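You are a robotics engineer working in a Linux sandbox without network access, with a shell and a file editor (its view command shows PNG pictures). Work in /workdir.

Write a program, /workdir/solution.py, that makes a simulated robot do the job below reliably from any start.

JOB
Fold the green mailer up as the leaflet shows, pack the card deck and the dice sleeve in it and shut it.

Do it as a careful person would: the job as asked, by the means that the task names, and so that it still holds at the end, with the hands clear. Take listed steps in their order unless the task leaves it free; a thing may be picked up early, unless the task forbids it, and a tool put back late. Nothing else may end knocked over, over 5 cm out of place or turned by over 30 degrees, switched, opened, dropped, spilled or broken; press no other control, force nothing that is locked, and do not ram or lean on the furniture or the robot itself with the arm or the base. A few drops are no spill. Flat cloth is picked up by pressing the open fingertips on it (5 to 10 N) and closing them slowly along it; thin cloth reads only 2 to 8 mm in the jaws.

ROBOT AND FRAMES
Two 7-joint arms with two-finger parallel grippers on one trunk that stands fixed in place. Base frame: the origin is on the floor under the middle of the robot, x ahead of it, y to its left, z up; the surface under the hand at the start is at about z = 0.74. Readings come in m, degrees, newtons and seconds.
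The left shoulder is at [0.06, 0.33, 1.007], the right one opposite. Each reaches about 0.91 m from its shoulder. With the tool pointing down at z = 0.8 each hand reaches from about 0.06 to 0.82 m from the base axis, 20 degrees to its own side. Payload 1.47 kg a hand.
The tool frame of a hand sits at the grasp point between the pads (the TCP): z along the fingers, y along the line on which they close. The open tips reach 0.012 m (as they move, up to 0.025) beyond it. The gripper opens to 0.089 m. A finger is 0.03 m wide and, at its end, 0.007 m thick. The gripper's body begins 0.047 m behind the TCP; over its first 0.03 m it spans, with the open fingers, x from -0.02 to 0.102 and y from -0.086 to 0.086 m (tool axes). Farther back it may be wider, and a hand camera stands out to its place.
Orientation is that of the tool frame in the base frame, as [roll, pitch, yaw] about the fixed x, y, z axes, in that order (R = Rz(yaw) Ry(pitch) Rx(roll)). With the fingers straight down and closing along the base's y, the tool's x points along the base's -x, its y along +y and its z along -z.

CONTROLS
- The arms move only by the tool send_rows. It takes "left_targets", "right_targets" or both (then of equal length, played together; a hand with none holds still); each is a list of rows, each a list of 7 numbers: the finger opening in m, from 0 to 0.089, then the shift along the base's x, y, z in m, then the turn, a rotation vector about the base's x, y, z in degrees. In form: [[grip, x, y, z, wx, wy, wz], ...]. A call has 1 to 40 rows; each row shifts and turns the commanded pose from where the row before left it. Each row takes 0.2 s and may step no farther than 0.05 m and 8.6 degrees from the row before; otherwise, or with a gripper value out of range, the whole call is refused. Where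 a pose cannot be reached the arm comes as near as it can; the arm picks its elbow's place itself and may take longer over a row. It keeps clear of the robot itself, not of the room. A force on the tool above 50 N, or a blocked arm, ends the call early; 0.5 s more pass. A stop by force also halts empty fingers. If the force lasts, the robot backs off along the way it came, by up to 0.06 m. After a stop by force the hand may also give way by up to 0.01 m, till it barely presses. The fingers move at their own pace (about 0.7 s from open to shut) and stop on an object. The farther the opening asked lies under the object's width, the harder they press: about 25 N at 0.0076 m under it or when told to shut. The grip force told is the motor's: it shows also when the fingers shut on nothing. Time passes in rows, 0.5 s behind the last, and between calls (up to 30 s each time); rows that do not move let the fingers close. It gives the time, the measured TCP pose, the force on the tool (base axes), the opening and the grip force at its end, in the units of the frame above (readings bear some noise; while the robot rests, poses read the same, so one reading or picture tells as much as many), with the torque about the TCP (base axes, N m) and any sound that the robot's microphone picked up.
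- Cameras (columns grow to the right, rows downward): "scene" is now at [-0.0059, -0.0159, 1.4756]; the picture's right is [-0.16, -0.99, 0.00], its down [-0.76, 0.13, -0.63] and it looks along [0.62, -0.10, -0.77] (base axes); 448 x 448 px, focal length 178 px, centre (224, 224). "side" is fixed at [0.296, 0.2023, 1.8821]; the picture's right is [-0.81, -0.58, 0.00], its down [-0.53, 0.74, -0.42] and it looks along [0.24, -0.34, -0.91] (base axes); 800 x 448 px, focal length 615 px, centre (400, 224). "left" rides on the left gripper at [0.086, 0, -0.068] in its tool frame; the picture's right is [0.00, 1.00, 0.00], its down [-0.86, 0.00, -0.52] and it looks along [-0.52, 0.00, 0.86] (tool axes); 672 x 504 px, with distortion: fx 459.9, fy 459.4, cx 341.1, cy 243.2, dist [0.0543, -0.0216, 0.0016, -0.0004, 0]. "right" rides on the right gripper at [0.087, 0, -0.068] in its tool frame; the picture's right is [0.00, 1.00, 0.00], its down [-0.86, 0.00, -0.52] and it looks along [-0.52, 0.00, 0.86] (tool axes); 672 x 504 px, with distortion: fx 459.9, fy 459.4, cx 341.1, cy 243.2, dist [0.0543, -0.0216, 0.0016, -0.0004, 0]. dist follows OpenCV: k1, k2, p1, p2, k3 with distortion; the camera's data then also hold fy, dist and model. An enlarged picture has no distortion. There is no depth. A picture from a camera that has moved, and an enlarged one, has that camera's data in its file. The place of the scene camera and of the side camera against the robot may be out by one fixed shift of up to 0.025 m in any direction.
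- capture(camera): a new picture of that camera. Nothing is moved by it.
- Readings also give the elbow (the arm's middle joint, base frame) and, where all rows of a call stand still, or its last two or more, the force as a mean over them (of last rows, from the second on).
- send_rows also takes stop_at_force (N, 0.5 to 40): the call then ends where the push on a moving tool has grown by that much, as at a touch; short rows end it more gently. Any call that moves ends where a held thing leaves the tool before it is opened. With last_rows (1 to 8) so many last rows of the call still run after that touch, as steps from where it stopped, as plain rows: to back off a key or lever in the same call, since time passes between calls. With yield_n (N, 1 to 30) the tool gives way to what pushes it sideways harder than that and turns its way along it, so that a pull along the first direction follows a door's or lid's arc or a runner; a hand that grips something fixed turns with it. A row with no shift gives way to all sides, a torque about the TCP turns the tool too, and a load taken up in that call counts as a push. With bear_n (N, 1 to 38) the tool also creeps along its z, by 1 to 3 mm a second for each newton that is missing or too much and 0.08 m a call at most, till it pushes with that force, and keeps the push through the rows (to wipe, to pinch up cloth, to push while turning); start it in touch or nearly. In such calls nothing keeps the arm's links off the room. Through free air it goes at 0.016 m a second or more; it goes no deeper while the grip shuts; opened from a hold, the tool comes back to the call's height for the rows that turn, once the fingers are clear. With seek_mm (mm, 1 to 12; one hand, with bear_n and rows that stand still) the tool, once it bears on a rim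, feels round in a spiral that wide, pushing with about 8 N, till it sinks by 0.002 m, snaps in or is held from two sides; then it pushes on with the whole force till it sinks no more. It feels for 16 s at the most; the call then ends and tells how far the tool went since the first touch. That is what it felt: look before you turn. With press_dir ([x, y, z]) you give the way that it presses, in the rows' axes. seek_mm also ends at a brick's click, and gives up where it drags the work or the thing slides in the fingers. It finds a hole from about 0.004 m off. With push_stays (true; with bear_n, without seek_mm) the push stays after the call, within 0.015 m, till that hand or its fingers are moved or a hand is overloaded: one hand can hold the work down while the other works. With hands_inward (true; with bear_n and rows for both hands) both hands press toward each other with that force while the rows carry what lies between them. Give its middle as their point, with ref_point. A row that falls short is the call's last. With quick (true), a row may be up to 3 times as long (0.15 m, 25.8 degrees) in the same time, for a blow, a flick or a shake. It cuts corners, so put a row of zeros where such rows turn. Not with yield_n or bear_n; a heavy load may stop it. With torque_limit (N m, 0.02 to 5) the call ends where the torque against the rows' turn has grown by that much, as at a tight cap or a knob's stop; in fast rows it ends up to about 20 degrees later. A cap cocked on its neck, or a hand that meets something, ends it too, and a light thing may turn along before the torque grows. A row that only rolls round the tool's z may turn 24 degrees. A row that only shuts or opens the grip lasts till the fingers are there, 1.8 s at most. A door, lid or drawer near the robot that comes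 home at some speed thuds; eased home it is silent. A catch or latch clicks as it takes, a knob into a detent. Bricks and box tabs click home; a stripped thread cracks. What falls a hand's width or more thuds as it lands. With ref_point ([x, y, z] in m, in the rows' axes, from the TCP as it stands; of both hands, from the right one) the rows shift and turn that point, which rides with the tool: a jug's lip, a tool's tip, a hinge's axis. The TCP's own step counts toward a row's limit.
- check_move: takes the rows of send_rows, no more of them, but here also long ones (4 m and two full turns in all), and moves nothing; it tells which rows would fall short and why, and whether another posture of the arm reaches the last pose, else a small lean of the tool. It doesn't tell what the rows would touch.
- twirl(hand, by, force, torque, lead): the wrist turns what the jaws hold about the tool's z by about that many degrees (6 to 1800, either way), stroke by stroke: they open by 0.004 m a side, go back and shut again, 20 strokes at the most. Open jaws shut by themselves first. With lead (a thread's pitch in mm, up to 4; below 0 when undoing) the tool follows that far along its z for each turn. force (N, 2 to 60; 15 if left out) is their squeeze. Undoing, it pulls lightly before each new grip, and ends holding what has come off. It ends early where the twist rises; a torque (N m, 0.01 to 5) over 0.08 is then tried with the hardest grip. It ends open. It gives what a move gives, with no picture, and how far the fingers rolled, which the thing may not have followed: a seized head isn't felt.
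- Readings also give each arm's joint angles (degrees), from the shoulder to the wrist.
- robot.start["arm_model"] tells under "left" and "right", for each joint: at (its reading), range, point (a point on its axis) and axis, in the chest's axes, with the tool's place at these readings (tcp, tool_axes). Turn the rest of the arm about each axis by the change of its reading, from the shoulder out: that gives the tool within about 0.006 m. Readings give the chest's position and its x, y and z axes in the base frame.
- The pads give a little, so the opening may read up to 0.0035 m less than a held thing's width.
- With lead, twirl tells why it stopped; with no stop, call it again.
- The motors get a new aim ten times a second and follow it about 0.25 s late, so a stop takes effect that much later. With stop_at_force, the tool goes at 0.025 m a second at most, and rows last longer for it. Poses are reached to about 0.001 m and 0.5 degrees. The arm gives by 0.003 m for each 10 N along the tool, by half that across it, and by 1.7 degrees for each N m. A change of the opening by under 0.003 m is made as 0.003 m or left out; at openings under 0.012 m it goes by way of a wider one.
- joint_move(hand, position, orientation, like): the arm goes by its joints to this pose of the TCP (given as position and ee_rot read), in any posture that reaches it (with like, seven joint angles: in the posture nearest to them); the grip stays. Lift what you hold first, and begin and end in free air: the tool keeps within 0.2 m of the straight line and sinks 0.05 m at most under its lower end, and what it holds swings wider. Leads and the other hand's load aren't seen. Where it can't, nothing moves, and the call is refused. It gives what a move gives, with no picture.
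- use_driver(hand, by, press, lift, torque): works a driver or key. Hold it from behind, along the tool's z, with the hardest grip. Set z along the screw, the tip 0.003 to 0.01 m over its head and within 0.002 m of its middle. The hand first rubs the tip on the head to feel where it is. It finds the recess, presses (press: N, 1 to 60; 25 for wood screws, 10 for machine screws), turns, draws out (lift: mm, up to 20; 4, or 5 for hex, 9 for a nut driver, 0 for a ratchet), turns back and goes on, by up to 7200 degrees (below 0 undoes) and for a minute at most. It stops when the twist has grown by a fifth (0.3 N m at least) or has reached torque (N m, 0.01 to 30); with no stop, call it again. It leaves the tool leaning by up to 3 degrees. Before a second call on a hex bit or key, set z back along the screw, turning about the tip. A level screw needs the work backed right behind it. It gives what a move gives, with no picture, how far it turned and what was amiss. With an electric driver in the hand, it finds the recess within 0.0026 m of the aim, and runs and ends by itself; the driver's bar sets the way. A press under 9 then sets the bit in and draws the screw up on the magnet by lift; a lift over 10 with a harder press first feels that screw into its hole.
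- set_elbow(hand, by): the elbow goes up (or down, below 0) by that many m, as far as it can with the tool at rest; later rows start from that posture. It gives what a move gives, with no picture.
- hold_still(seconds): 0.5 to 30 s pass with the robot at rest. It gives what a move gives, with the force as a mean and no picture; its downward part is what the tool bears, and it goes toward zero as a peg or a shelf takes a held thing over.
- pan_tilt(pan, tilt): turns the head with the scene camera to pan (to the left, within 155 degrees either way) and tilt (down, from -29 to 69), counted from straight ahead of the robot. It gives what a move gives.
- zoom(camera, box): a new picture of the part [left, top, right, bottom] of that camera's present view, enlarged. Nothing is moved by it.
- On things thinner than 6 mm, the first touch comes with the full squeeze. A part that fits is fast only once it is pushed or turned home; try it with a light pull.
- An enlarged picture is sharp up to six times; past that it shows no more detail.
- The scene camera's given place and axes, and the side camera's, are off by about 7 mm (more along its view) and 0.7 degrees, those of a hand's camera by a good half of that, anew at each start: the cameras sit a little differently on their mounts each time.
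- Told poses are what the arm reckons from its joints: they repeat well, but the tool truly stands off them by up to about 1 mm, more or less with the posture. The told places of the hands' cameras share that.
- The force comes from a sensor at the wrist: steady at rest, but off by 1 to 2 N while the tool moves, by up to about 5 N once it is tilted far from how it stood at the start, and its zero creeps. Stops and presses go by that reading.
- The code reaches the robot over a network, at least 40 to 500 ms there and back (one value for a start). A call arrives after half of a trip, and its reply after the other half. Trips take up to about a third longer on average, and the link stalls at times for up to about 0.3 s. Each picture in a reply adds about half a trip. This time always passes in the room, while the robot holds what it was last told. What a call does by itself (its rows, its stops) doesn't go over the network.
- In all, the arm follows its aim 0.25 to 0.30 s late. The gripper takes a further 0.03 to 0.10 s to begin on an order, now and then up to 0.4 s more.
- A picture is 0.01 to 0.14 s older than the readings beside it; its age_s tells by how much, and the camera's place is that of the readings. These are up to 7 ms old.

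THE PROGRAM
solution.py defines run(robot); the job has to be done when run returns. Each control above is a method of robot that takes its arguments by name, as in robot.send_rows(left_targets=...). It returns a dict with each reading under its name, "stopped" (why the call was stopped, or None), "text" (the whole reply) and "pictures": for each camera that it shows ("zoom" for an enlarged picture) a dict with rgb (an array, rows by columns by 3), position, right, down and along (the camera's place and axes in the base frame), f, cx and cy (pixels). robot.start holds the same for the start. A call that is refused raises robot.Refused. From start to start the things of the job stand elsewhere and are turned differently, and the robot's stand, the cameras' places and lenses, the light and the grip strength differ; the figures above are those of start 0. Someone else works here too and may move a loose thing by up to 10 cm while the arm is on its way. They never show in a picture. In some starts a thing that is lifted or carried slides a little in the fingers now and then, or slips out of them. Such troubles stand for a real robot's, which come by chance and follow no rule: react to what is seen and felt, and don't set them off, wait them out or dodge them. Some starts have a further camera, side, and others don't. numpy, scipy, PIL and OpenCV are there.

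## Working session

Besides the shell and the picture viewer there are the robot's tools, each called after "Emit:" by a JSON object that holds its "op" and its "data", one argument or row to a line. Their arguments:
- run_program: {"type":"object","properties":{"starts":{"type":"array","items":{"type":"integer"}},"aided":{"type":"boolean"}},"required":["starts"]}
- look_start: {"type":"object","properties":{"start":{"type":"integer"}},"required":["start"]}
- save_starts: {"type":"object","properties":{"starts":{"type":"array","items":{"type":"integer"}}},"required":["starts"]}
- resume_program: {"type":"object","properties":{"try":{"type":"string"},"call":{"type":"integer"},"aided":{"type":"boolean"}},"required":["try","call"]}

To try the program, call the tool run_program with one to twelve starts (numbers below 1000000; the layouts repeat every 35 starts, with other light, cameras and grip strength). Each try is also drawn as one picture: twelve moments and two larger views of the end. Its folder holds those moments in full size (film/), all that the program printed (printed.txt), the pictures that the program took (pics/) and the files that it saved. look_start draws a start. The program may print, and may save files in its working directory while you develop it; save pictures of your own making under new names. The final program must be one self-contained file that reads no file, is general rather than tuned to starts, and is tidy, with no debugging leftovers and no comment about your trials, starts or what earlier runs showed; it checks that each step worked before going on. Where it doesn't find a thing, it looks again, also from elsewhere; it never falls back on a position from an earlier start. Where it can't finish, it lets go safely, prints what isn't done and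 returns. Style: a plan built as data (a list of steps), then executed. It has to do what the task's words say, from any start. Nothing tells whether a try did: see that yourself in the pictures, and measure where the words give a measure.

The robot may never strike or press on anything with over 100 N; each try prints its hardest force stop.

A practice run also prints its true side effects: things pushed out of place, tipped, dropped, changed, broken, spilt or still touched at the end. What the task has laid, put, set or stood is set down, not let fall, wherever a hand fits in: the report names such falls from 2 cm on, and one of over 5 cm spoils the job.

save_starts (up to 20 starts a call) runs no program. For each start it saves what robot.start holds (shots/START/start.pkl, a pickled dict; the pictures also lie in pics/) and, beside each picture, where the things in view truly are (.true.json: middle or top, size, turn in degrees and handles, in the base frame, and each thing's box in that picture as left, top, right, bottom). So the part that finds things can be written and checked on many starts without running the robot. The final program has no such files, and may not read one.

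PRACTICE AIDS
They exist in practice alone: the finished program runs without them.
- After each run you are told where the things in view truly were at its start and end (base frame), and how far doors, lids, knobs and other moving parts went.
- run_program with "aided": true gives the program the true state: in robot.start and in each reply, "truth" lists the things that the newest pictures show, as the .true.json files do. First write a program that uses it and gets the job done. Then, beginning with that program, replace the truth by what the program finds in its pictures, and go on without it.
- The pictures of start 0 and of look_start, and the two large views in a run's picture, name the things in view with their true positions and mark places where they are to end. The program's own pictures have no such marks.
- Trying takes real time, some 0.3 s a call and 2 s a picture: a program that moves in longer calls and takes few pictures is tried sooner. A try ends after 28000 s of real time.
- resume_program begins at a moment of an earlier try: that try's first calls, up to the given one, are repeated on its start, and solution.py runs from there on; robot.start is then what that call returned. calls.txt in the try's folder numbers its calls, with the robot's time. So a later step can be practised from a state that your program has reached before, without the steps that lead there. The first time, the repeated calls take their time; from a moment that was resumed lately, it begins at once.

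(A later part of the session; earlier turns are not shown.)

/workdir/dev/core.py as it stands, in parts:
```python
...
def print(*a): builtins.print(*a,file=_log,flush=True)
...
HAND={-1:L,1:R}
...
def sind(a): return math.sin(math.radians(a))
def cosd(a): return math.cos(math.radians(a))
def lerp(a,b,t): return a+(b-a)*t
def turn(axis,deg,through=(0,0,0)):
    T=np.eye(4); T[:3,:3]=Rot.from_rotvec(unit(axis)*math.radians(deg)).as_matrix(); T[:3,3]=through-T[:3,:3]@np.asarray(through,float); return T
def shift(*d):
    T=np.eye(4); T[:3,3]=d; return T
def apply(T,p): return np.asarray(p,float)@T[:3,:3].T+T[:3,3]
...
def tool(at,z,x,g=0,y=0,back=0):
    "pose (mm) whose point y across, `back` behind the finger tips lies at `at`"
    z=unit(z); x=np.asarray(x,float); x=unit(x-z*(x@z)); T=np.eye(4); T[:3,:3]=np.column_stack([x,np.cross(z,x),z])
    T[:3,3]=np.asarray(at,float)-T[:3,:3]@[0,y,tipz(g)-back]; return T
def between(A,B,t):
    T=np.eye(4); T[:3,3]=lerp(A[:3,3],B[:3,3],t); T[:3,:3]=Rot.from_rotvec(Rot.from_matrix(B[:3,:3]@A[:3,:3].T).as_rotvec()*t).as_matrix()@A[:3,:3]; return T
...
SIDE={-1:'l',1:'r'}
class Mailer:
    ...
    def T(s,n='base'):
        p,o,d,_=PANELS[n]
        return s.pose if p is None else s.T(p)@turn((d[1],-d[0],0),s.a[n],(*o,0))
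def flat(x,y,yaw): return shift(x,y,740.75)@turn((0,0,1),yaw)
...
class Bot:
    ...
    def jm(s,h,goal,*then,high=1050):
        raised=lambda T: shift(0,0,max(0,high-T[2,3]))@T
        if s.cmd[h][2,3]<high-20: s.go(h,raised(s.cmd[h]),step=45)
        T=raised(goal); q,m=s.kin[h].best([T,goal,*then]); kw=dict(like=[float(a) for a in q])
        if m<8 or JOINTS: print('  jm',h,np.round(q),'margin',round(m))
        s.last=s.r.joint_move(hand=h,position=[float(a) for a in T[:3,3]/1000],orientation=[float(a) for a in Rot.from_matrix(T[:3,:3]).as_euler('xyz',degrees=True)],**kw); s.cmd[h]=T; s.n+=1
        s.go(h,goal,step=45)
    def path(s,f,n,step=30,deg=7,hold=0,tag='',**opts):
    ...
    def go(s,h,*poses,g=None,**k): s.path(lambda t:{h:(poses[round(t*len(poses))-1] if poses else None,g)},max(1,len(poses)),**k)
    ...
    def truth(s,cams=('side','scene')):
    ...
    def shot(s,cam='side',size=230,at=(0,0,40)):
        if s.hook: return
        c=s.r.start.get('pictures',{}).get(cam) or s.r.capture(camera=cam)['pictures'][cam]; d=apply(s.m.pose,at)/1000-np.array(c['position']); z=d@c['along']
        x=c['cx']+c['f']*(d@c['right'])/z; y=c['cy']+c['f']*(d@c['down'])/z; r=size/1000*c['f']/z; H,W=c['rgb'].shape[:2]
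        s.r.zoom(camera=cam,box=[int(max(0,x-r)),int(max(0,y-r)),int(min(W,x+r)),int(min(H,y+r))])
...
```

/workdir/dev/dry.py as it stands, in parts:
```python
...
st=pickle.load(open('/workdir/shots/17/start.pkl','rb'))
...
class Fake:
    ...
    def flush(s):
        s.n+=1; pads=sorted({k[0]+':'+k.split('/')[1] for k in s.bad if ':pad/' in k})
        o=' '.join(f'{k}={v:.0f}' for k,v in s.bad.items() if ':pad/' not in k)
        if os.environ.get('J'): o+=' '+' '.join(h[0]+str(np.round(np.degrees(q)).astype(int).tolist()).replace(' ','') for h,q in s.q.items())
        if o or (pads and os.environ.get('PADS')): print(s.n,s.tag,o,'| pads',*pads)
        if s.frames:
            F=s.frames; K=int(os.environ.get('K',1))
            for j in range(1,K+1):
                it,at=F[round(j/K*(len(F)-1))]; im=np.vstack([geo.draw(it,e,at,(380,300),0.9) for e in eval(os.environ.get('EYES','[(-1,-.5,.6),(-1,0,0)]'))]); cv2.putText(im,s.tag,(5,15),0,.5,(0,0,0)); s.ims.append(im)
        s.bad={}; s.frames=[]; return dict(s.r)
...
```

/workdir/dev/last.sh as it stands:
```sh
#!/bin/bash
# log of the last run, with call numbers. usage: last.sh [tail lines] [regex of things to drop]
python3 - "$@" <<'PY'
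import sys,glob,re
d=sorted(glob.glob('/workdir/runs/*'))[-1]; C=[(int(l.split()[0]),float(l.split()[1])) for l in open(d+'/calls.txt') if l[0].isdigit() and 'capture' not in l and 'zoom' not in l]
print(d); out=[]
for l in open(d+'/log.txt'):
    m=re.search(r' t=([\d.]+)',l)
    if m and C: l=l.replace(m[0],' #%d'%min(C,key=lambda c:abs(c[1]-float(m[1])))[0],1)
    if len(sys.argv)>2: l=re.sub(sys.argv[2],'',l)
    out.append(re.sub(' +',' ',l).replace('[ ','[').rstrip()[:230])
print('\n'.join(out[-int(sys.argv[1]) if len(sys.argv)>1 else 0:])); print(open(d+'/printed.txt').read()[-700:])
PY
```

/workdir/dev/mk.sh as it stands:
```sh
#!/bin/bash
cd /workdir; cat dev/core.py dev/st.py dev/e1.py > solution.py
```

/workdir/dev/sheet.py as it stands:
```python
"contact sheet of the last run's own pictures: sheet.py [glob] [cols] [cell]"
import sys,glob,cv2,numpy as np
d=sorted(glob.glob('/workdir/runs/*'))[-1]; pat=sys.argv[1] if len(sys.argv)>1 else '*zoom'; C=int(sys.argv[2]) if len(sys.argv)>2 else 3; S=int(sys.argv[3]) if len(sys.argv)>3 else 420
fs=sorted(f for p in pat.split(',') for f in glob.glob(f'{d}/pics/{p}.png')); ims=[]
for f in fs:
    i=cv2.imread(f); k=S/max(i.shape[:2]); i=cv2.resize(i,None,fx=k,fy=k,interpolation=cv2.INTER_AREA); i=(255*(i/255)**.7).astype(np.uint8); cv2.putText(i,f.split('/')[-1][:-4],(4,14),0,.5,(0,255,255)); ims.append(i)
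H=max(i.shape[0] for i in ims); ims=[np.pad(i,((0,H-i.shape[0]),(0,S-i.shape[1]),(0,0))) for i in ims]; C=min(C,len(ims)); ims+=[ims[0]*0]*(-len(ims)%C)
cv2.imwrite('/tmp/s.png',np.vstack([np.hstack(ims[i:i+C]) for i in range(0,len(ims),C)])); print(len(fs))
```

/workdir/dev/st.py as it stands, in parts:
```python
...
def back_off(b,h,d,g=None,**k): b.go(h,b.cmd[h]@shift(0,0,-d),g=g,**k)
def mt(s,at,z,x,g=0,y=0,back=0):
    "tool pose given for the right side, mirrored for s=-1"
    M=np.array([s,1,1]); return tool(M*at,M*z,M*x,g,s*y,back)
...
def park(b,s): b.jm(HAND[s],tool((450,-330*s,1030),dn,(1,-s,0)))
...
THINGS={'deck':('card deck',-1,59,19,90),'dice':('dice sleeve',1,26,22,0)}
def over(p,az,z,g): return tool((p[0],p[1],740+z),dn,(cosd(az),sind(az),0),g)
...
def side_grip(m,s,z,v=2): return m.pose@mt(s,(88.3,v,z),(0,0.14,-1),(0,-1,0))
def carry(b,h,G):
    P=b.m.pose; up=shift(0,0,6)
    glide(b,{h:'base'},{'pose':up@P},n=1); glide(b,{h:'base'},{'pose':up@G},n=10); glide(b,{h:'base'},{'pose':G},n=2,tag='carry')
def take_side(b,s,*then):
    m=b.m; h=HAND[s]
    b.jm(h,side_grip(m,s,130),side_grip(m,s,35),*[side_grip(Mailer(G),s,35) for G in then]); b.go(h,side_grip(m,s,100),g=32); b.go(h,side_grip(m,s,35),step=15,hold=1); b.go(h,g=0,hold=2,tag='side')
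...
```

View /tmp/s.png

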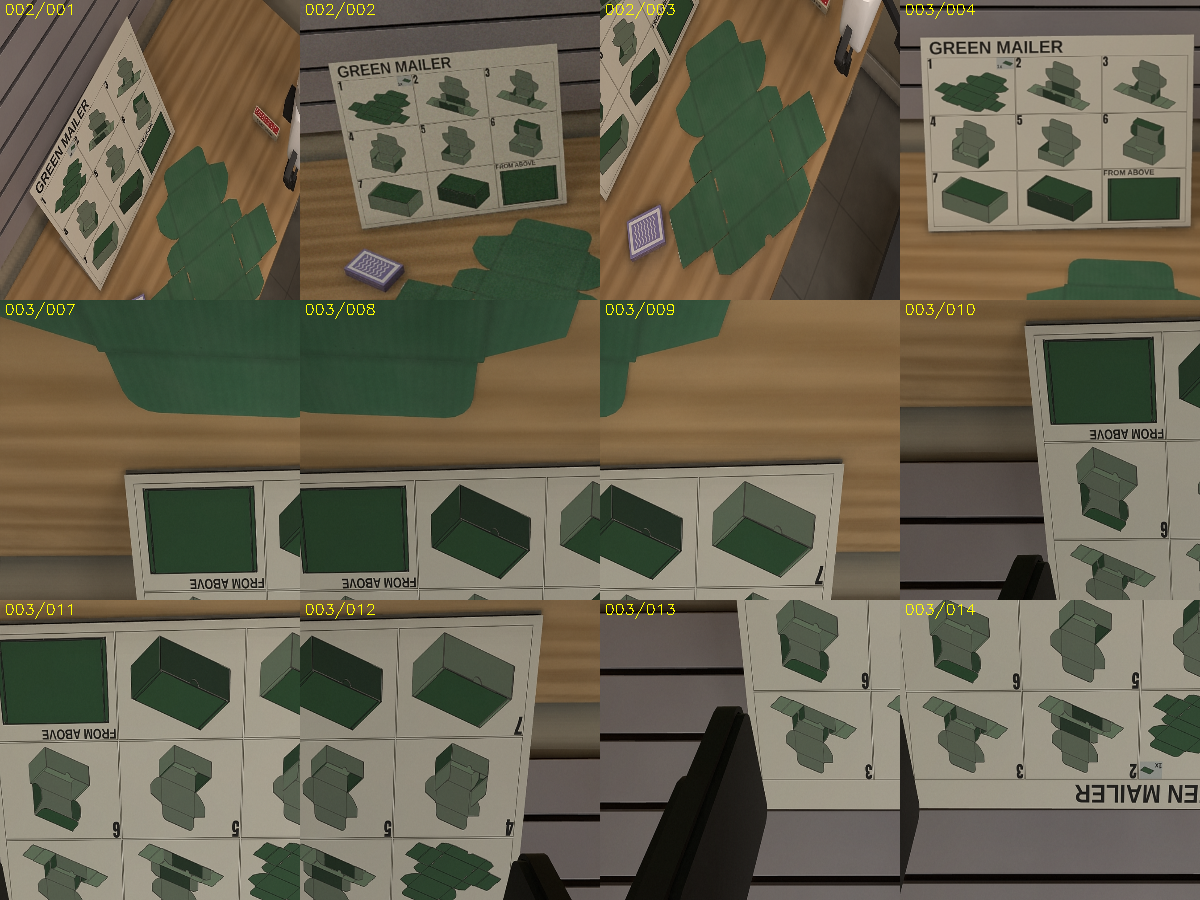

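```bash
cd /workdir
cat >> dev/st.py <<'E'
HOME=flat(510,0,-90)
def s_pack(b):
    m=b.m
    for key,(name,s,w,hgt,da) in THINGS.items():
        t=b.things[name] if not b.hook else dict(centre=[.52,-s*.4],yaw=-da); h=HAND[s]; p=np.array(t['centre'])*1000; az=(t['yaw']+da+90)%180-90
        off=shift(12 if s<0 else 0,0,0); G=lambda z: over(p,az,z,w)@off
        Q=(lambda z: m.pose@tool((0,3,z),dn,(0,-1,0),w)@off) if s<0 else (lambda z: m.pose@tool((0,-17,z+19),dn,(-1,0,0),w))
        mid=between(G(130),Q(130),.5); mid[:3,:3]=over(p,90,0,0)[:3,:3] if s<0 else mid[:3,:3]
        b.jm(h,G(130),G(4),mid,Q(130),Q(4)); b.go(h,G(6),g=min(89,w+40),hold=1); b.go(h,g=w-5,hold=2,tag='grip')
        b.go(h,G(130),shift(-60,0,0)@mid,Q(130)@shift(30*(s<0),0,0),Q(100),tag='over'); b.go(h,Q(14),step=15); b.go(h,Q(6.5),step=4,hold=1,tag='put'); b.go(h,g=w+10,hold=2); b.go(h,Q(100),step=15,tag='out')
        b.go(h,shift(-60,0,60)@Q(100)); park(b,s); b.truth()
def wing_pose(P,s,u,v,g,tau=45,z=98):
    x=np.array([sind(tau),0,-cosd(tau)]); return P@mt(s,np.array([u,v,z])+15.5*x,(-cosd(tau),0,-sind(tau)),x,g,y=g/2),g
def s_wing(b,s):
    m=b.m; P=m.pose; h=HAND[s]; n='wing'+SIDE[s]; A=lambda *a,**k: wing_pose(P,s,*a,**k)
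    def run(*W,**k): b.path(lambda t:{h:W[round(t*len(W))-1]},len(W),**k)
    b.jm(h,A(170,85,0,z=150)[0],A(115,72,0)[0],A(55,53,0)[0])
    run(A(150,80,0),A(115,76,0),hold=1,tag='behind'); m.a[n]=90
    run(A(115,62,0),A(111,46,0),step=5,tag='w30'); run(A(100,33,0),A(90,27,0),step=5,tag='w75'); run(A(90,27,34),hold=3,tag='wopen'); m.a[n]=150
    run(A(78,24,34),A(66,27,31),step=5,tag='w120'); run(A(56,36,22),A(53,44,13),step=4,tag='w160'); m.a[n]=178; run(A(53,52.5,0),step=4,hold=10,tag='wsq')
def drop_wing(b,s):
    m=b.m; h=HAND[s]; A=lambda *a,**k: wing_pose(m.pose,s,*a,**k)
    b.go(h,A(55,27,32)[0],g=32,step=8); b.go(h,A(125,27,32,z=115)[0],step=15,tag='wfree'); m.a['wing'+SIDE[s]]=92
def tuck_pose(P,d,z,g,u=-15,lean=0):
    "front finger's pad d before the lid, its tip z above the tuck's crease"
    return P@tool((u,53.5-d,166+z),(0.1,-sind(lean),-cosd(lean)),(-1,0,0),g,y=-g/2),g
def s_tuck(b):
    m=b.m; P=m.pose; h=L; A=lambda *a,**k: tuck_pose(P,*a,**k)
    def run(*W,**k): b.path(lambda t:{h:W[round(t*len(W))-1]},len(W),**k)
    b.jm(h,A(-30,80,0)[0],A(30,-30,34)[0])
    run(A(-24,35,0),hold=1,tag='behind'); m.a['tuck']=90
    run(A(-8,35,0),A(10,31,0),step=5,tag='t30'); run(A(24,19,0),A(30,8,0),step=5,tag='t75'); run(A(30,8,37),hold=3,tag='topen'); m.a['tuck']=150
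    run(A(33,-5,37),A(29,-18,33),step=5,tag='t120'); run(A(19,-29,23),A(10,-33,14),step=4,tag='t160'); m.a['tuck']=178; run(A(1,-33,0),step=4,hold=5,tag='tsq')
    run(A(30,-28,34),step=8); run(A(30,40,34),step=15,tag='tfree'); m.a['tuck']=90
def ridge_pose(P,s,z,lam=15,g=50):
    x=np.array([cosd(lam),0,-sind(lam)]); return P@mt(s,np.array([87.5,-10,z])+15.5*x,(-sind(lam),0,-cosd(lam)),x,g)
def corner_pose(P,a,g=34,r=28,tilt=-35,u=-15):
    "rear finger's tip on the lid, r from the tuck's crease"
    return P@turn((1,0,0),a,(0,53.5,62))@tool((u,54.5,166-r),(0.1,sind(tilt),-cosd(tilt)),(-1,0,0),g,y=g/2)
E
cat > dev/e1.py <<'E'
JOINTS=True
def init(b,pose,**a):
    b.m=Mailer(pose); b.m.a.update(a)
    if not b.hook: b.truth()
TRAY=dict(front=91,back=91,fearl=90,bearl=90,fearr=90,bearr=90,outerr=90,topr=90,innerr=90,outerl=90,topl=90,innerl=90)
def run(robot):
    b=Bot(robot); init(b,flat(511,70,-112),**TRAY); m=b.m
    if b.hook: b.jm(R,side_grip(m,1,35)); b.grip[R]=0;  b.jm(L,side_grip(m,-1,120))
    park(b,-1); carry(b,R,HOME); b.go(R,g=25,hold=2); back_off(b,R,80); park(b,1); b.truth()
    s_pack(b); b.shot()
    take_side(b,-1); s_wing(b,1); b.shot(at=(0,0,80))
    b.go(L,g=25,hold=2); back_off(b,L,80); b.go(L,shift(-40,80,40)@b.cmd[L])
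    s_tuck(b); b.truth(); s_wing(b,-1); drop_wing(b,-1); b.truth(); b.shot(at=(0,0,80))
E
dev/mk.sh; J=1 python3 dev/dry.py 330 put,wsq,tsq 2>&1 | cut -c1-220
```

```text
  jm right [  40.    6.    0.   98.   -7.   73. -116.] margin 40
1 jm  l[40,-10,-12,118,-2,71,-151] r[40,6,0,98,-7,73,-116] | pads
2  hands:out-/body=4 hands:ouu-/wri=11 hands:out-/wri=11 l[40,-10,-13,118,-2,71,-151] r[40,22,-1,119,-11,35,-110] | pads
3  hands:knu-/wri=20 l[40,-10,-12,114,-2,76,-151] r[40,22,-1,119,-11,35,-110] | pads r:bearr r:fearr r:innerr r:outerr r:topr
  jm left [ 20.   0.   0. 105.   0.  67. 178.] margin -3
4 jm l:J7lim=-3 l[20,0,0,105,0,67,178] r[40,22,-1,119,-11,35,-110] | pads
5  l:J7lim=-3 l[20,9,0,123,0,40,178] r[40,22,-1,119,-11,35,-110] | pads r:bearr r:fearr r:innerr r:outerr r:topr
6  l:J7lim=-3 l[20,0,0,105,0,67,178] r[40,22,-1,119,-11,35,-110] | pads r:bearr r:fearr r:innerr r:outerr r:topr
  jm left [  0. -17.   0. 120.  -0.  77.  45.] margin 61
7 jm  l[0,-17,0,120,0,77,45] r[40,22,-1,119,-11,35,-110] | pads
8   l[0,-17,0,120,0,77,45] r[40,22,-1,119,-11,35,-110] | pads r:bearr r:fearr r:innerr r:outerr r:topr
9   l[0,-17,0,120,0,77,45] r[40,21,-1,119,-11,36,-110] | pads r:bearr r:fearr r:innerr r:outerr r:topr
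10   l[0,-17,0,120,0,77,45] r[27,18,2,126,-9,30,-144] | pads r:bearr r:fearr r:innerr r:outerr r:topr
11 carry  l[0,-17,0,120,0,77,45] r[27,18,2,126,-9,29,-143] | pads r:bearr r:fearr r:innerr r:outerr r:topr
12   l[0,-17,0,120,0,77,45] r[27,18,2,126,-9,29,-143] | pads
13   l[0,-17,0,120,0,77,45] r[27,8,3,125,-7,40,-145] | pads
14   l[0,-17,0,120,0,77,45] r[27,-2,3,107,-4,68,-148] | pads
  jm right [ -0. -17.   0. 120.   0.  77.  45.] margin 61
15 jm  l[0,-17,0,120,0,77,45] r[0,-17,0,120,0,77,45] | pads
16   l[0,-17,0,120,0,77,45] r[0,-17,0,120,0,77,45] | pads
  jm left [ 52.  -1. -60. 104.  -1.  77.  -8.] margin -9
17 jm  l[52,-1,-60,104,-1,77,-8] r[0,-17,0,120,0,77,45] | pads
18   l[48,12,-59,122,13,52,-18] r[0,-17,0,120,0,77,45] | pads
19   l[36,29,-44,125,34,38,-32] r[0,-17,0,120,0,77,45] | pads
20 grip  l[36,29,-44,125,34,38,-32] r[0,-17,0,120,0,77,45] | pads
21 over l:J7lim=-31 l:sbx/tuck=3 l[74,29,-43,106,23,55,201] r[0,-17,0,120,0,77,45] | pads
22  l:J7lim=-26 l:sbx/tuck=3 l:sbx/lid=4 l[70,37,-37,108,31,45,197] r[0,-17,0,120,0,77,45] | pads
23 put l:J7lim=-21 l[70,38,-36,108,31,45,196] r[0,-17,0,120,0,77,45] | pads
24   l[70,38,-36,108,31,45,196] r[0,-17,0,120,0,77,45] | pads
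25 out l:J7lim=-26 l:sbx/lid=4 l:sbx/tuck=3 l[74,29,-43,106,23,55,201] r[0,-17,0,120,0,77,45] | pads
26  l:J7lim=-37 l[86,13,-49,113,12,58,212] r[0,-17,0,120,0,77,45] | pads
27  l:J7lim=-42 l[88,7,-51,97,6,78,217] r[0,-17,0,120,0,77,45] | pads
  jm left [  0. -17.   0. 120.  -0.  77.  45.] margin 61
28 jm  l[0,-17,0,120,0,77,45] r[0,-17,0,120,0,77,45] | pads
29   l[0,-17,0,120,0,77,45] r[0,-17,0,120,0,77,45] | pads
  jm right [ -9.  -3.   0. 106.   0.  76.  -9.] margin 36
30 jm  l[0,-17,0,120,0,77,45] r[-9,-3,0,106,0,76,-9] | pads
31   l[0,-17,0,120,0,77,45] r[-9,4,0,125,0,51,-9] | pads
32   l[0,-17,0,120,0,77,45] r[-9,19,0,130,0,32,-9] | pads
33 grip  l[0,-17,0,120,0,77,45] r[-9,19,0,130,0,32,-9] | pads
34 over r:out/tuck=1 r:ouu/tuck=-0 l[0,-17,0,120,0,77,45] r[17,20,23,107,-9,55,-46] | pads
35  r:out/tuck=1 r:ouu/tuck=1 r:out/lid=2 r:ouu/lid=1 l[0,-17,0,120,0,77,45] r[19,29,20,110,-14,44,-43] | pads
36 put r:out/lid=3 r:ouu/lid=2 l[0,-17,0,120,0,77,45] r[19,29,20,110,-14,43,-43] | pads
37  r:out/lid=-0 r:ouu/lid=-1 l[0,-17,0,120,0,77,45] r[19,29,20,110,-14,43,-43] | pads
38 out r:out/lid=-1 r:ouu/lid=-0 r:ouu/tuck=-1 r:out/tuck=-0 l[0,-17,0,120,0,77,45] r[17,20,23,107,-9,55,-46] | pads
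39   l[0,-17,0,120,0,77,45] r[17,7,26,113,-4,61,-46] | pads
40   l[0,-17,0,120,0,77,45] r[16,4,26,99,-2,77,-47] | pads
  jm right [ -0. -17.   0. 120.   0.  77.  45.] margin 61
41 jm  l[0,-17,0,120,0,77,45] r[0,-17,0,120,0,77,45] | pads
42   l[0,-17,0,120,0,77,45] r[0,-17,0,120,0,77,45] | pads
  jm left [  30.    0.    0.  105.   -4.   68. -149.] margin 26
43 jm  l[30,0,0,105,-4,68,-149] r[0,-17,0,120,0,77,45] | pads
44   l[30,8,0,122,-6,43,-147] r[0,-17,0,120,0,77,45] | pads
45   l[30,11,0,124,-6,39,-146] r[0,-17,0,120,0,77,45] | pads
46   l[30,18,-1,126,-7,29,-144] r[0,-17,0,120,0,77,45] | pads
47 side  l[30,18,-1,126,-7,29,-144] r[0,-17,0,120,0,77,45] | pads l:bearl l:fearl l:innerl l:outerl l:topl
  jm right [-3. 12.  0. 97. 46. 79. 74.] margin 53
48 jm  l[30,18,-1,126,-7,29,-144] r[-3,12,0,97,46,79,74] | pads
49   l[30,18,-1,126,-7,29,-144] r[-3,22,1,108,51,64,59] | pads l:bearl l:fearl l:innerl l:outerl l:topl
50 behind  l[30,18,-1,126,-7,29,-144] r[1,26,4,111,57,54,56] | pads l:bearl l:fearl l:innerl l:outerl l:topl
51 w30  l[30,18,-1,126,-7,29,-144] r[2,21,5,118,59,53,54] | pads l:bearl l:fearl l:innerl l:outerl l:topl
52 w75  l[30,18,-1,126,-7,29,-144] r[3,19,7,122,61,50,54] | pads l:bearl l:fearl l:innerl l:outerl l:topl
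53 wopen  l[30,18,-1,126,-7,29,-144] r[3,22,6,118,60,51,55] | pads l:bearl l:fearl l:innerl l:outerl l:topl
54 w120  l[30,18,-1,126,-7,29,-144] r[5,22,8,118,61,49,56] | pads l:bearl l:fearl l:innerl l:outerl l:topl
55 w160  l[30,18,-1,126,-7,29,-144] r[6,24,8,115,61,48,58] | pads l:bearl l:fearl l:innerl l:outerl l:topl r:lid r:wingr
56 wsq r:knu/lid=3 r:ink/lid=3 r:knu/wingr=3 r:ink/wingr=3 l[30,18,-1,126,-7,29,-144] r[6,24,8,115,60,48,58] | pads l:bearl l:fearl l:innerl l:outerl l:topl r:lid r:wingr
57  r:knu/lid=3 r:ink/lid=3 r:knu/wingr=3 r:ink/wingr=3 l[30,18,-1,126,-7,29,-144] r[6,24,8,115,60,48,58] | pads r:lid r:wingr
58  r:knu/lid=3 r:ink/lid=3 r:knu/wingr=3 r:ink/wingr=3 l[30,8,0,125,-6,40,-145] r[6,24,8,115,60,48,58] | pads r:lid r:wingr
59  r:knu/lid=3 r:ink/lid=3 r:knu/wingr=3 r:ink/wingr=3 l[27,-9,-3,137,-5,45,-153] r[6,24,8,115,60,48,58] | pads r:lid r:wingr
60  r:knu/lid=3 r:ink/lid=3 r:knu/wingr=3 r:ink/wingr=3 l[27,-16,-3,121,-4,67,-154] r[6,24,8,115,60,48,58] | pads r:lid r:wingr
  jm left [ 28.  28.   0.  67.   5.  83. 118.] margin 42
61 jm  l[28,28,0,67,5,83,118] r[6,24,8,115,60,48,58] | pads
62  r:knu/lid=3 r:ink/lid=3 r:knu/wingr=3 r:ink/wingr=3 l[29,27,0,75,5,76,117] r[6,24,8,115,60,48,58] | pads r:lid r:wingr
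63 behind r:knu/lid=3 r:ink/lid=3 r:knu/wingr=3 r:ink/wingr=3 l[29,26,0,83,5,68,117] r[6,24,8,115,60,48,58] | pads r:lid r:wingr
64 t30 r:knu/lid=3 r:ink/lid=3 r:knu/wingr=3 r:ink/wingr=3 l[30,20,1,93,5,64,118] r[6,24,8,115,60,48,58] | pads r:lid r:wingr
65 t75 r:knu/lid=3 r:ink/lid=3 r:knu/wingr=3 r:ink/wingr=3 l[31,18,1,100,5,59,119] r[6,24,8,115,60,48,58] | pads r:lid r:wingr
66 topen r:knu/lid=3 r:ink/lid=3 r:knu/wingr=3 r:ink/wingr=3 l[30,21,1,96,5,61,118] r[6,24,8,115,60,48,58] | pads r:lid r:wingr
67 t120 r:knu/lid=3 r:ink/lid=3 r:knu/wingr=3 r:ink/wingr=3 l[30,22,1,98,6,57,118] r[6,24,8,115,60,48,58] | pads r:lid r:wingr
68 t160 r:knu/lid=3 r:ink/lid=3 r:knu/wingr=3 r:ink/wingr=3 l[30,24,1,97,6,56,117] r[6,24,8,115,60,48,58] | pads l:lid l:tuck r:lid r:wingr
69 tsq r:knu/lid=3 r:ink/lid=3 r:knu/wingr=3 r:ink/wingr=3 l[30,25,1,96,6,56,117] r[6,24,8,115,60,48,58] | pads l:lid l:tuck r:lid r:tuck r:wingr
70  r:knu/lid=3 r:ink/lid=3 r:knu/wingr=3 r:ink/wingr=3 l[30,23,1,99,6,56,118] r[6,24,8,115,60,48,58] | pads r:lid r:tuck r:wingr
71 tfree r:knu/lid=3 r:ink/lid=3 r:knu/wingr=3 r:ink/wingr=3 l[30,19,1,92,5,66,119] r[6,24,8,115,60,48,58] | pads r:lid r:tuck r:wingr
72  r:knu/lid=3 r:ink/lid=3 r:knu/wingr=3 r:ink/wingr=3 l[30,18,0,80,5,78,120] r[6,24,8,115,60,48,58] | pads r:lid r:wingr
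  jm left [-3. 12.  0. 97. 46. 79. 74.] margin 53
73 jm  l[-3,12,0,97,46,79,74] r[6,24,8,115,60,48,58] | pads
74  r:knu/lid=3 r:ink/lid=3 r:knu/wingr=3 r:ink/wingr=3 l[-3,22,1,108,51,64,59] r[6,24,8,115,60,48,58] | pads r:lid r:wingr
75 behind r:knu/lid=3 r:ink/lid=3 r:knu/wingr=3 r:ink/wingr=3 l[1,26,4,111,57,54,56] r[6,24,8,115,60,48,58] | pads r:lid r:wingr
76 w30 r:knu/lid=3 r:ink/lid=3 r:knu/wingr=3 r:ink/wingr=3 l[2,21,5,118,59,53,54] r[6,24,8,115,60,48,58] | pads r:lid r:wingr
77 w75 r:knu/lid=3 r:ink/lid=3 r:knu/wingr=3 r:ink/wingr=3 l[3,19,7,122,61,50,54] r[6,24,8,115,60,48,58] | pads r:lid r:wingr
78 wopen r:knu/lid=3 r:ink/lid=3 r:knu/wingr=3 r:ink/wingr=3 l[3,22,6,118,60,51,55] r[6,24,8,115,60,48,58] | pads r:lid r:wingr
79 w120 r:knu/lid=3 r:ink/lid=3 r:knu/wingr=3 r:ink/wingr=3 l[5,22,8,118,61,49,56] r[6,24,8,115,60,48,58] | pads r:lid r:wingr
80 w160 r:knu/lid=3 r:ink/lid=3 r:knu/wingr=3 r:ink/wingr=3 l[6,24,8,115,61,48,58] r[6,24,8,115,60,48,58] | pads l:lid l:wingl r:lid r:wingr
81 wsq l:ink/lid=3 l:knu/lid=3 l:ink/wingl=3 l:knu/wingl=3 r:knu/lid=3 r:ink/lid=3 r:knu/wingr=3 r:ink/wingr=3 l[6,24,8,115,60,48,58] r[6,24,8,115,60,48,58] | pads l:lid l:wingl r:lid r:wingr
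82  r:knu/lid=3 r:ink/lid=3 r:knu/wingr=3 r:ink/wingr=3 l[6,22,8,117,61,48,57] r[6,24,8,115,60,48,58] | pads r:lid r:wingr
83 wfree r:knu/lid=3 r:ink/lid=3 r:knu/wingr=3 r:ink/wingr=3 l[1,19,4,119,57,55,55] r[6,24,8,115,60,48,58] | pads r:lid r:wingr
```

```bash
cd /workdir && python3 - <<'E'
import re
p='dev/dry.py'; s=open(p).read()
s=s.replace("for k,v in s.bad.items() if ':pad/' not in k)","for k,v in s.bad.items() if ':pad/' not in k and not(k[2:5] in('knu','ink') and v>2.4))")
s=s.replace("if os.environ.get('J'): o+=","if os.environ.get('J') and s.tag in DRAW: o+=").replace("print(s.n,s.tag,o,'| pads',*pads)","print(s.n,s.tag,o,*(pads if os.environ.get('PADS') else []))")
open(p,'w').write(s)
p='dev/st.py'; s=open(p).read()
s=s.replace("""        mid=between(G(130),Q(130),.5); mid[:3,:3]=over(p,90,0,0)[:3,:3] if s<0 else mid[:3,:3]
        b.jm(h,G(130),G(4),mid,Q(130),Q(4));""","        b.jm(h,G(130),G(4));")
s=s.replace("b.go(h,G(130),shift(-60,0,0)@mid,Q(130)@shift(30*(s<0),0,0),Q(100),tag='over');","b.jm(h,shift(-25,0,0)@Q(130),Q(4)); b.go(h,Q(80),tag='over');")
s=s.replace("(0,-17,z+19)","(0,-21,z+19)").replace("g=w+10,hold=2); b.go(h,Q(100),step=15,tag='out')\n        b.go(h,shift(-60,0,60)@Q(100))","g=w+8,hold=2); b.go(h,Q(70),step=15,tag='out')\n        b.go(h,shift(-40,0,40)@Q(70))")
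open(p,'w').write(s)
E
sed -i 's/^JOINTS=True/JOINTS=False/' dev/e1.py; dev/mk.sh; python3 dev/dry.py 330 2>&1 | cut -c1-220
```

```text
2  hands:out-/body=4 hands:ouu-/wri=11 hands:out-/wri=11
3  hands:knu-/wri=20
  jm left [ 20.   0.   0. 105.   0.  67. 178.] margin -3
4 jm l:J7lim=-3
5  l:J7lim=-3
6  l:J7lim=-3
24 over l:sbx/tuck=3
25  l:sbx/lid=4 l:sbx/tuck=3
28 out l:sbx/lid=4 l:sbx/tuck=3
43  r:bak/front=1 r:knu/front=2 r:ouu/lid=1 r:out/lid=1
44 out r:bak/front=1 r:ouu/lid=-0 r:out/lid=0 r:ouu/tuck=2 r:out/tuck=3
```

```bash
cd /workdir && sed -i 's/tool((0,-21,z+19),dn,(-1,0,0),w)/tool((0,-14,z+20),(0,.11,-1),(-1,0,0),w)/' dev/st.py && dev/mk.sh; python3 dev/dry.py 330 2>&1 | tail -3
```

```text
28 out l:sbx/lid=4 l:sbx/tuck=3
43  r:knu/front=2 r:ouu/lid=2 r:out/lid=2
44 out r:ouu/lid=1 r:out/lid=2 r:ouu/tuck=1 r:out/tuck=1
```

Emit:
{"op": "resume_program", "data": {
  "try": "032_start17",
  "call": 231,
  "aided": true
}}

```text
start 17: the program ran to its end; ended at 613 s after 96 calls; force stops 0; side effects: mo box lid is still touched; mo box right dust is still touched; picture: runs/033_start17/film.png
truly, at the start (base frame, m): green mailer middle [0.474, -0.071, 0.741], turned -90.0 degrees; card deck middle [0.562, 0.214, 0.749], turned 42.0 degrees; green mailer inside top [0.478, -0.071, 0.742], turned -90.0 degrees; dice sleeve middle [0.578, -0.377, 0.751], turned 0.0 degrees; green mailer left inner wall middle [0.475, 0.117, 0.741], turned to 0.0 degrees (shut 90.0, open 0.0); green mailer left wall top middle [0.475, 0.084, 0.741], turned to 0.0 degrees (shut 90.0, open 0.0); green mailer left outer wall middle [0.475, 0.051, 0.741], turned to -0.0 degrees (shut 90.0, open 0.0); green mailer left front ear middle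 [0.392, 0.041, 0.741], turned to -0.0 degrees (shut 90.0, open 0.0); green mailer left back ear middle [0.557, 0.041, 0.741], turned to 0.0 degrees (shut 90.0, open 0.0); green mailer right front ear middle [0.391, -0.182, 0.741], turned to -0.0 degrees (shut 90.0, open 0.0); green mailer right wall top middle [0.473, -0.226, 0.741], turned to 0.0 degrees (shut 90.0, open 0.0); green mailer right outer wall middle [0.473, -0.193, 0.741], turned to -0.0 degrees (shut 90.0, open 0.0); green mailer right inner wall middle [0.473, -0.259, 0.741], turned to 0.0 degrees (shut 90.0, open 0.0); green mailer front wall middle [0.39, -0.071, 0.741], turned to 0.0 degrees (shut 90.0, open 0.0); green mailer right back ear middle [0.556, -0.183, 0.741], turned to 0.0 degrees (shut 90.0, open 0.0); green mailer left lid wing middle [0.643, 0.034, 0.741], turned to 0.0 degrees (shut 90.0, open 0.0)
truly, at the end (base frame, m): green mailer middle [0.513, 0.001, 0.741], turned -92.0 degrees; card deck middle [0.515, 0.002, 0.751], turned -92.0 degrees; green mailer inside top [0.517, 0.001, 0.742], turned -92.0 degrees; dice sleeve middle [0.5, 0.002, 0.772], turned 89.0 degrees; green mailer right lid wing middle [0.562, -0.06, 0.856], turned to 172.0 degrees (shut 90.0, open 0.0); green mailer right wall top middle [0.51, -0.087, 0.803], turned to 90.3 degrees (shut 90.0, open 0.0); green mailer left lid wing middle [0.548, 0.08, 0.857], turned to 96.1 degrees (shut 90.0, open 0.0); green mailer lid middle [0.568, -0.001, 0.855], turned to -0.3 degrees (shut 90.0, open 0.0); green mailer right inner wall middle [0.51, -0.085, 0.773], turned to 89.5 degrees (shut 90.0, open 0.0); green mailer right outer wall middle [0.51, -0.09, 0.772], turned to 89.6 degrees (shut 90.0, open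 0.0); green mailer left wall top middle [0.517, 0.09, 0.803], turned to 96.1 degrees (shut 90.0, open 0.0); green mailer tuck flap middle [0.54, 0.0, 0.909], turned to 88.3 degrees (shut 90.0, open 0.0); green mailer back wall middle [0.567, -0.001, 0.772], turned to 89.8 degrees (shut 90.0, open 0.0); green mailer left back ear middle [0.547, 0.089, 0.77], turned to 89.5 degrees (shut 90.0, open 0.0); green mailer left outer wall middle [0.517, 0.092, 0.772], turned to 89.6 degrees (shut 90.0, open 0.0); green mailer left inner wall middle [0.517, 0.088, 0.772], turned to 84.1 degrees (shut 90.0, open 0.0)
truly, parts that move: green mailer left inner wall turns from 90 (shut) to 0 (open) degrees: 0 at the start, 0 to 105.9 on the way, 84.1 at the end; green mailer left wall top turns from 90 (shut) to 0 (open) degrees: 0 at the start, 0 to 102.9 on the way, 96.1 at the end; green mailer left outer wall turns from 90 (shut) to 0 (open) degrees: -0 at the start, -0 to 90.4 on the way, 89.6 at the end; green mailer left front ear turns from 90 (shut) to 0 (open) degrees: -0 at the start, -0 to 90.6 on the way, 89.5 at the end; green mailer left back ear turns from 90 (shut) to 0 (open) degrees: 0 at the start, 0 to 90.6 on the way, 89.5 at the end; green mailer right front ear turns from 90 (shut) to 0 (open) degrees: -0 at the start, -0 to 90 on the way, 89.5 at the end; green mailer right wall top turns from 90 (shut) to 0 (open) degrees: 0 at the start, 0 to 91.2 on the way, 90.3 at the end; green mailer right outer wall turns from 90 (shut) to 0 (open) degrees: -0 at the start, -0 to 90.4 on the way, 89.6 at the end
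```

```bash
cd /workdir && dev/last.sh 60 '(fear|bear|outer|inner|top)[lr]=-?[0-9]+|front=9.|back=9.'; python3 dev/sheet.py '*zoom' 3 400
```

```text
/workdir/runs/033_start17
 truth [511. 70.] -112.0 lid=-1 wingr=-1
carry #238 |r e=[0 0 -1] F=[0.1 0.1 -0.1] g=7.6 box=511,0,741 y-91 t0
 truth [511. 0.] -91.0 lid=-1 wingl=1 wingr=-1
grip #248 |l e=[0 0 0] F=[-0.3 -0.2 0.7] g=59.3 box=511,0,741 y-91 t0
over #252 |l e=[0 1 1] F=[-0.1 -0.3 -0.1] g=59.3 box=511,0,741 y-91 t0
put #254 |l e=[0 0 0] F=[0. -0.3 0.2] g=59.3 box=511,0,741 y-91 t0
out #256 |l e=[0 0 0] F=[-0.2 -0. 0.4] g=67.3 box=511,0,741 y-91 t0
 truth [511. 0.] -91.0 lid=-1 wingl=1 wingr=-1
grip #265 |r e=[0 0 0] F=[0.1 0.2 -0.1] g=25.5 box=511,0,741 y-91 t0
over #269 |r e=[0 1 1] F=[0.3 0.3 -0.7] g=25.5 box=511,0,741 y-91 t0
put #271 |r e=[0 0 1] F=[0.9 -0.1 2.4] g=25.5 box=511,0,741 y-91 t0
out #273 |r e=[0 0 -1] F=[0.1 0.3 -0.5] g=33.8 box=511,0,741 y-91 t0
 truth [511. 0.] -91.0 lid=-1 wingl=1 wingr=-1
side #285 |l e=[0 0 0] F=[-0. -0.6 0.9] g=6.5 box=511,0,741 y-91 t0
behind #288 |r e=[0 0 -1] F=[-0. 0.2 -0.5] g=0.0 box=511,0,741 y-91 t0
w30 #289 |r e=[0 0 -1] F=[0.6 1.1 -0.9] g=0.0 box=510,0,741 y-92 t0 wingr=20
w75 #290 |r e=[0 0 -1] F=[1.1 1.3 -1. ] g=0.0 box=510,0,742 y-92 t0 wingr=75
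wopen #291 |r e=[1 0 -1] F=[0.9 0.8 -0.9] g=33.8 box=511,0,741 y-91 t0 wingr=75
w120 #292 |r e=[0 0 -1] F=[1.1 0.2 -0.7] g=30.8 box=511,0,741 y-91 t0 wingr=126
w160 #293 |r e=[0 0 0] F=[0.6 -0.5 -1.3] g=13.3 box=512,0,741 y-91 t0 wingr=159
wsq #294 |r e=[1 0 0] F=[-0.6 -0.2 1.6] g=6.1 box=511,0,741 y-91 t0 wingr=172
behind #303 |l e=[0 0 1] F=[-0.5 -0.3 0.5] g=0.0 box=512,0,741 y-91 t0 wingr=172 back=89
t30 #304 |l e=[0 1 1] F=[-0.8 1.8 2.1] g=0.0 box=512,-1,741 y-91 t0 wingr=172 tuck=13 lid=8 back=89
t75 #305 |l e=[0 1 2] F=[-0.6 1.7 3.7] g=0.0 box=512,-1,741 y-90 t0 wingr=172 tuck=64 lid=9 back=89
topen #306 |l e=[0 0 1] F=[-0.7 0.8 3.7] g=37.2 box=513,-1,741 y-90 t0 wingr=172 tuck=67 lid=7 back=89
t120 #307 |l e=[1 0 2] F=[-0.3 -0.3 4. ] g=34.6 box=512,-1,741 y-91 t0 wingr=172 tuck=124
t160 #308 |l e=[1 0 5] F=[-1. -2.3 7.4] g=15.2 box=513,0,741 y-91 t0 wingr=172 tuck=156 back=89
tsq #309 |l e=[1 -1 5] F=[-1.7 -3.9 9.4] g=14.8 box=513,0,741 y-92 t0 wingr=172 tuck=157 back=89
tfree #311 |l e=[0 0 0] F=[-0.6 -0.1 0. ] g=33.4 box=513,1,741 y-92 t0 wingr=172 tuck=88
 truth [513. 1.] -92.0 tuck=88 wingl=1 wingr=172
behind #316 |l e=[0 0 0] F=[-0.9 -0.4 0. ] g=0.0 box=513,1,741 y-92 t0 wingr=172 tuck=88
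w30 #317 |l e=[0 0 0] F=[-1.2 0.6 -0.2] g=0.0 box=512,0,741 y-91 t0 wingr=172 wingl=26 tuck=88
w75 #318 |l e=[0 1 0] F=[-1.6 0.5 -0.5] g=0.0 box=512,0,741 y-91 t0 wingr=172 wingl=76 tuck=88
wopen #319 |l e=[-1 0 0] F=[-1.8 -0.1 -0.2] g=33.8 box=512,0,741 y-91 t0 wingr=172 wingl=76 tuck=88
w120 #320 |l e=[1 1 0] F=[-1.8 -0.4 0.4] g=30.8 box=513,0,741 y-91 t0 wingr=172 wingl=124 tuck=88
w160 #321 |l e=[1 1 0] F=[-1.9 -1.3 -0.3] g=13.3 box=514,1,741 y-92 t0 wingl=162 wingr=172 tuck=88
wsq #322 |l e=[0 0 0] F=[-0.7 -1.2 -0.1] g=6.1 box=513,1,741 y-92 t0 wingl=172 wingr=172 tuck=88
wfree #324 |l e=[0 1 0] F=[-0.8 -0.7 0.1] g=31.9 box=513,1,741 y-92 t0 wingr=172 wingl=96 tuck=88
 truth [513. 1.] -92.0 tuck=88 wingl=96 wingr=172

3
```

View /tmp/s.png

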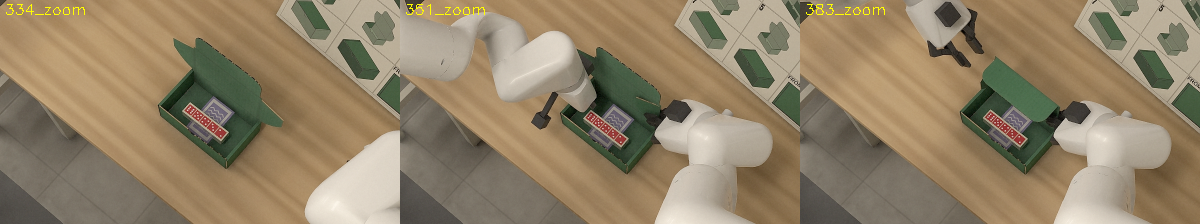

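```bash
cd /workdir
cat >> dev/st.py <<'E'
def s_close(b):
    m=b.m; P=m.pose
    b.jm(R,ridge_pose(P,1,120),ridge_pose(P,1,58)); b.go(R,ridge_pose(P,1,70),g=50,step=15); b.go(R,ridge_pose(P,1,58),step=3,hold=1,tag='ridge')
    C=lambda *a,**k: corner_pose(P,*a,**k)
    b.jm(L,C(0,60)@shift(0,10,-70),C(0),C(70),C(90,60,tilt=-90)); b.go(L,C(0,60)@shift(0,10,-40),g=60); b.go(L,C(0,50)@shift(0,4,0),g=50,step=10,hold=1,tag='astride'); b.go(L,C(0,31),g=31,hold=2,tag='corner'); m.a['tuck']=114
    def f(a0,a1):
        def g(t): m.a['lid']=lerp(a0,a1,t); return {L:(C(m.a['lid'],31),31)}
        return g
    for a0,a1 in((0,20),(20,40),(40,55),(55,70)): b.path(f(a0,a1),5,tag=f'lid{a1}')
    m.a['tuck']=100; b.go(L,C(70,40,tilt=-55),g=40); b.go(L,C(70,60,tilt=-70),g=60,tag='letgo')
    for a in(78,85,90,93): m.a['lid']=min(a,90); b.go(L,C(a,60,tilt=-a),step=3,hold=1,tag=f'lid{a}')
    b.go(L,shift(0,0,60)@b.cmd[L],step=5,hold=10,tag='up'); back_off(b,R,80,tag='off'); b.truth()
E
sed -i 's/def ridge_pose(P,s,z,lam=15/def ridge_pose(P,s,z,lam=18/' dev/st.py
cat > dev/e1.py <<'E'
JOINTS=False
def init(b,pose,**a):
    b.m=Mailer(pose); b.m.a.update(a)
    if not b.hook: b.truth()
TRAY=dict(front=91,back=91,fearl=90,bearl=90,fearr=90,bearr=90,outerr=90,topr=90,innerr=90,outerl=90,topl=90,innerl=90)
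def run(robot):
    b=Bot(robot); init(b,flat(513,1,-92),tuck=88,wingl=96,wingr=172,**TRAY); m=b.m
    if b.hook: b.jm(R,wing_pose(m.pose,1,53,52.5,0)[0]); b.grip[R]=0;  b.jm(L,wing_pose(m.pose,-1,125,27,32)[0])
    drop_wing(b,1); b.truth()
    s_close(b); park(b,-1); park(b,1); b.r.hold_still(seconds=10); b.truth(); b.shot()
E
dev/mk.sh; K=1 python3 dev/dry.py 330 corner,lid40,lid70,lid90 2>&1 | cut -c1-220; tail -2 runs/033_start17/calls.txt
```

```text
12 ridge r:sbx/tuck=3
13  r:sbx/tuck=3
  jm left [ 21.  56.   0.  24.  20. 126. 119.] margin -807
14 jm l:IKERR=-80 l:J4straight=24
15  l:IKERR=-66 l:J4straight=24 r:sbx/tuck=3
16  l:IKERR=-40 l:J4straight=28 r:sbx/tuck=3
17 astride l:IKERR=-34 l:J4straight=28 r:sbx/tuck=3
18 corner l:IKERR=-20 l:J4straight=26 r:sbx/tuck=3
22 lid70 l:J7lim=-25
23  l:J7lim=-1
326 612.4 s capture
327 612.9 s zoom
```

View /tmp/m.png

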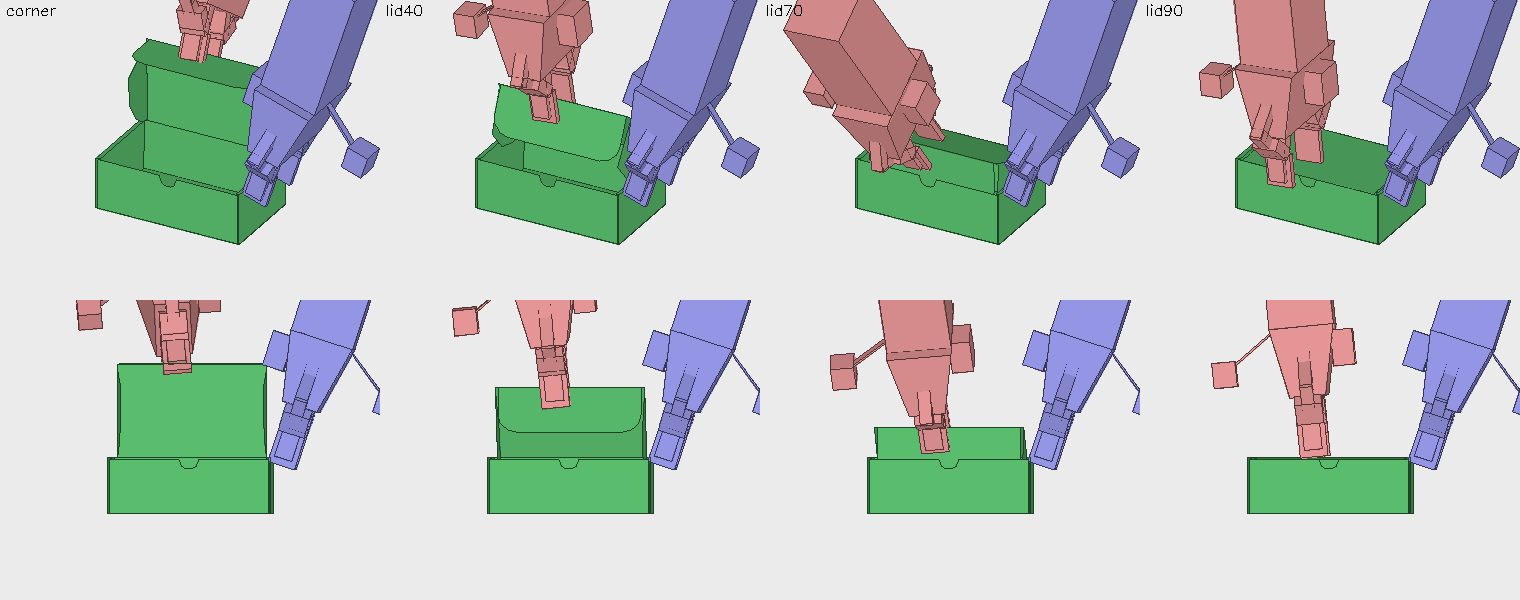

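```bash
cd /workdir && python3 - <<'E'
p='dev/st.py'; s=open(p).read()
i=s.index('def corner_pose'); s=s[:i]+'''def corner_pose(P,a,t=114,r=28,u=-10):
    "the jaws astride the lid's front edge: one tip on the tuck, r from its crease, the other on the lid"
    rho=lerp(8,56,a/70); depth=r*cosd(180-t-rho); g=r*sind(180-t-rho)+depth*math.tan(math.radians(rho))+2
    return P@turn((1,0,0),a,(0,53.5,62))@tool((u,54.5,166-depth/cosd(rho)),(0,-sind(rho),-cosd(rho)),(-1,0,0),g,y=g/2),g
def press_pose(P,a,r=55,u=-10,g=72):
    return P@tool(apply(turn((1,0,0),a,(0,53.5,62)),(u,54.5,62+r)),dn,(-1,0,0),g,y=g/2)
def s_close(b):
    m=b.m; P=m.pose
    b.jm(R,ridge_pose(P,1,120),ridge_pose(P,1,58)); b.go(R,ridge_pose(P,1,70),g=50,step=15); b.go(R,ridge_pose(P,1,58),step=3,hold=1,tag='ridge')
    C=lambda a: corner_pose(P,a); T,g=C(0)
    b.jm(L,T@shift(0,0,-50),T,C(70)[0],press_pose(P,90)); b.go(L,T@shift(0,0,-25),g=g+16); b.go(L,T,step=5,tag='astride'); b.go(L,g=g,hold=2,tag='corner'); m.a['tuck']=114
    def f(a0,a1):
        def g(t): m.a['lid']=lerp(a0,a1,t); return {L:C(m.a['lid'])}
        return g
    for a0,a1 in((0,20),(20,40),(40,55),(55,70)): b.path(f(a0,a1),5,tag=f'lid{a1}')
    m.a['tuck']=100; b.go(L,between(b.cmd[L],press_pose(P,70),.5),g=59); b.go(L,press_pose(P,70),g=72,tag='letgo')
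    for a in(78,85,90,95): m.a['lid']=min(a,90); b.go(L,press_pose(P,a),step=3,hold=1,tag=f'lid{a}')
    b.go(L,shift(0,0,60)@b.cmd[L],step=5,hold=10,tag='up'); back_off(b,R,80,tag='off'); b.truth()
'''
open(p,'w').write(s)
E
dev/mk.sh; J=1 python3 dev/dry.py 330 corner,lid40,lid70,lid90 2>&1 | cut -c1-220
```

```text
12 ridge r:sbx/tuck=3
13  r:sbx/tuck=3
15  r:sbx/tuck=3
16  r:sbx/tuck=3
17 astride r:sbx/tuck=3
18 corner r:sbx/tuck=3 l[31,32,0,80,4,75,118] r[20,14,2,129,30,33,90]
20 lid40  l[37,17,-1,111,-3,48,127] r[20,14,2,129,30,33,90]
22 lid70  l[42,16,-4,124,-15,30,139] r[20,14,2,129,30,33,90]
27 lid90  l[36,21,1,115,-1,44,126] r[20,14,2,129,30,33,90]
```

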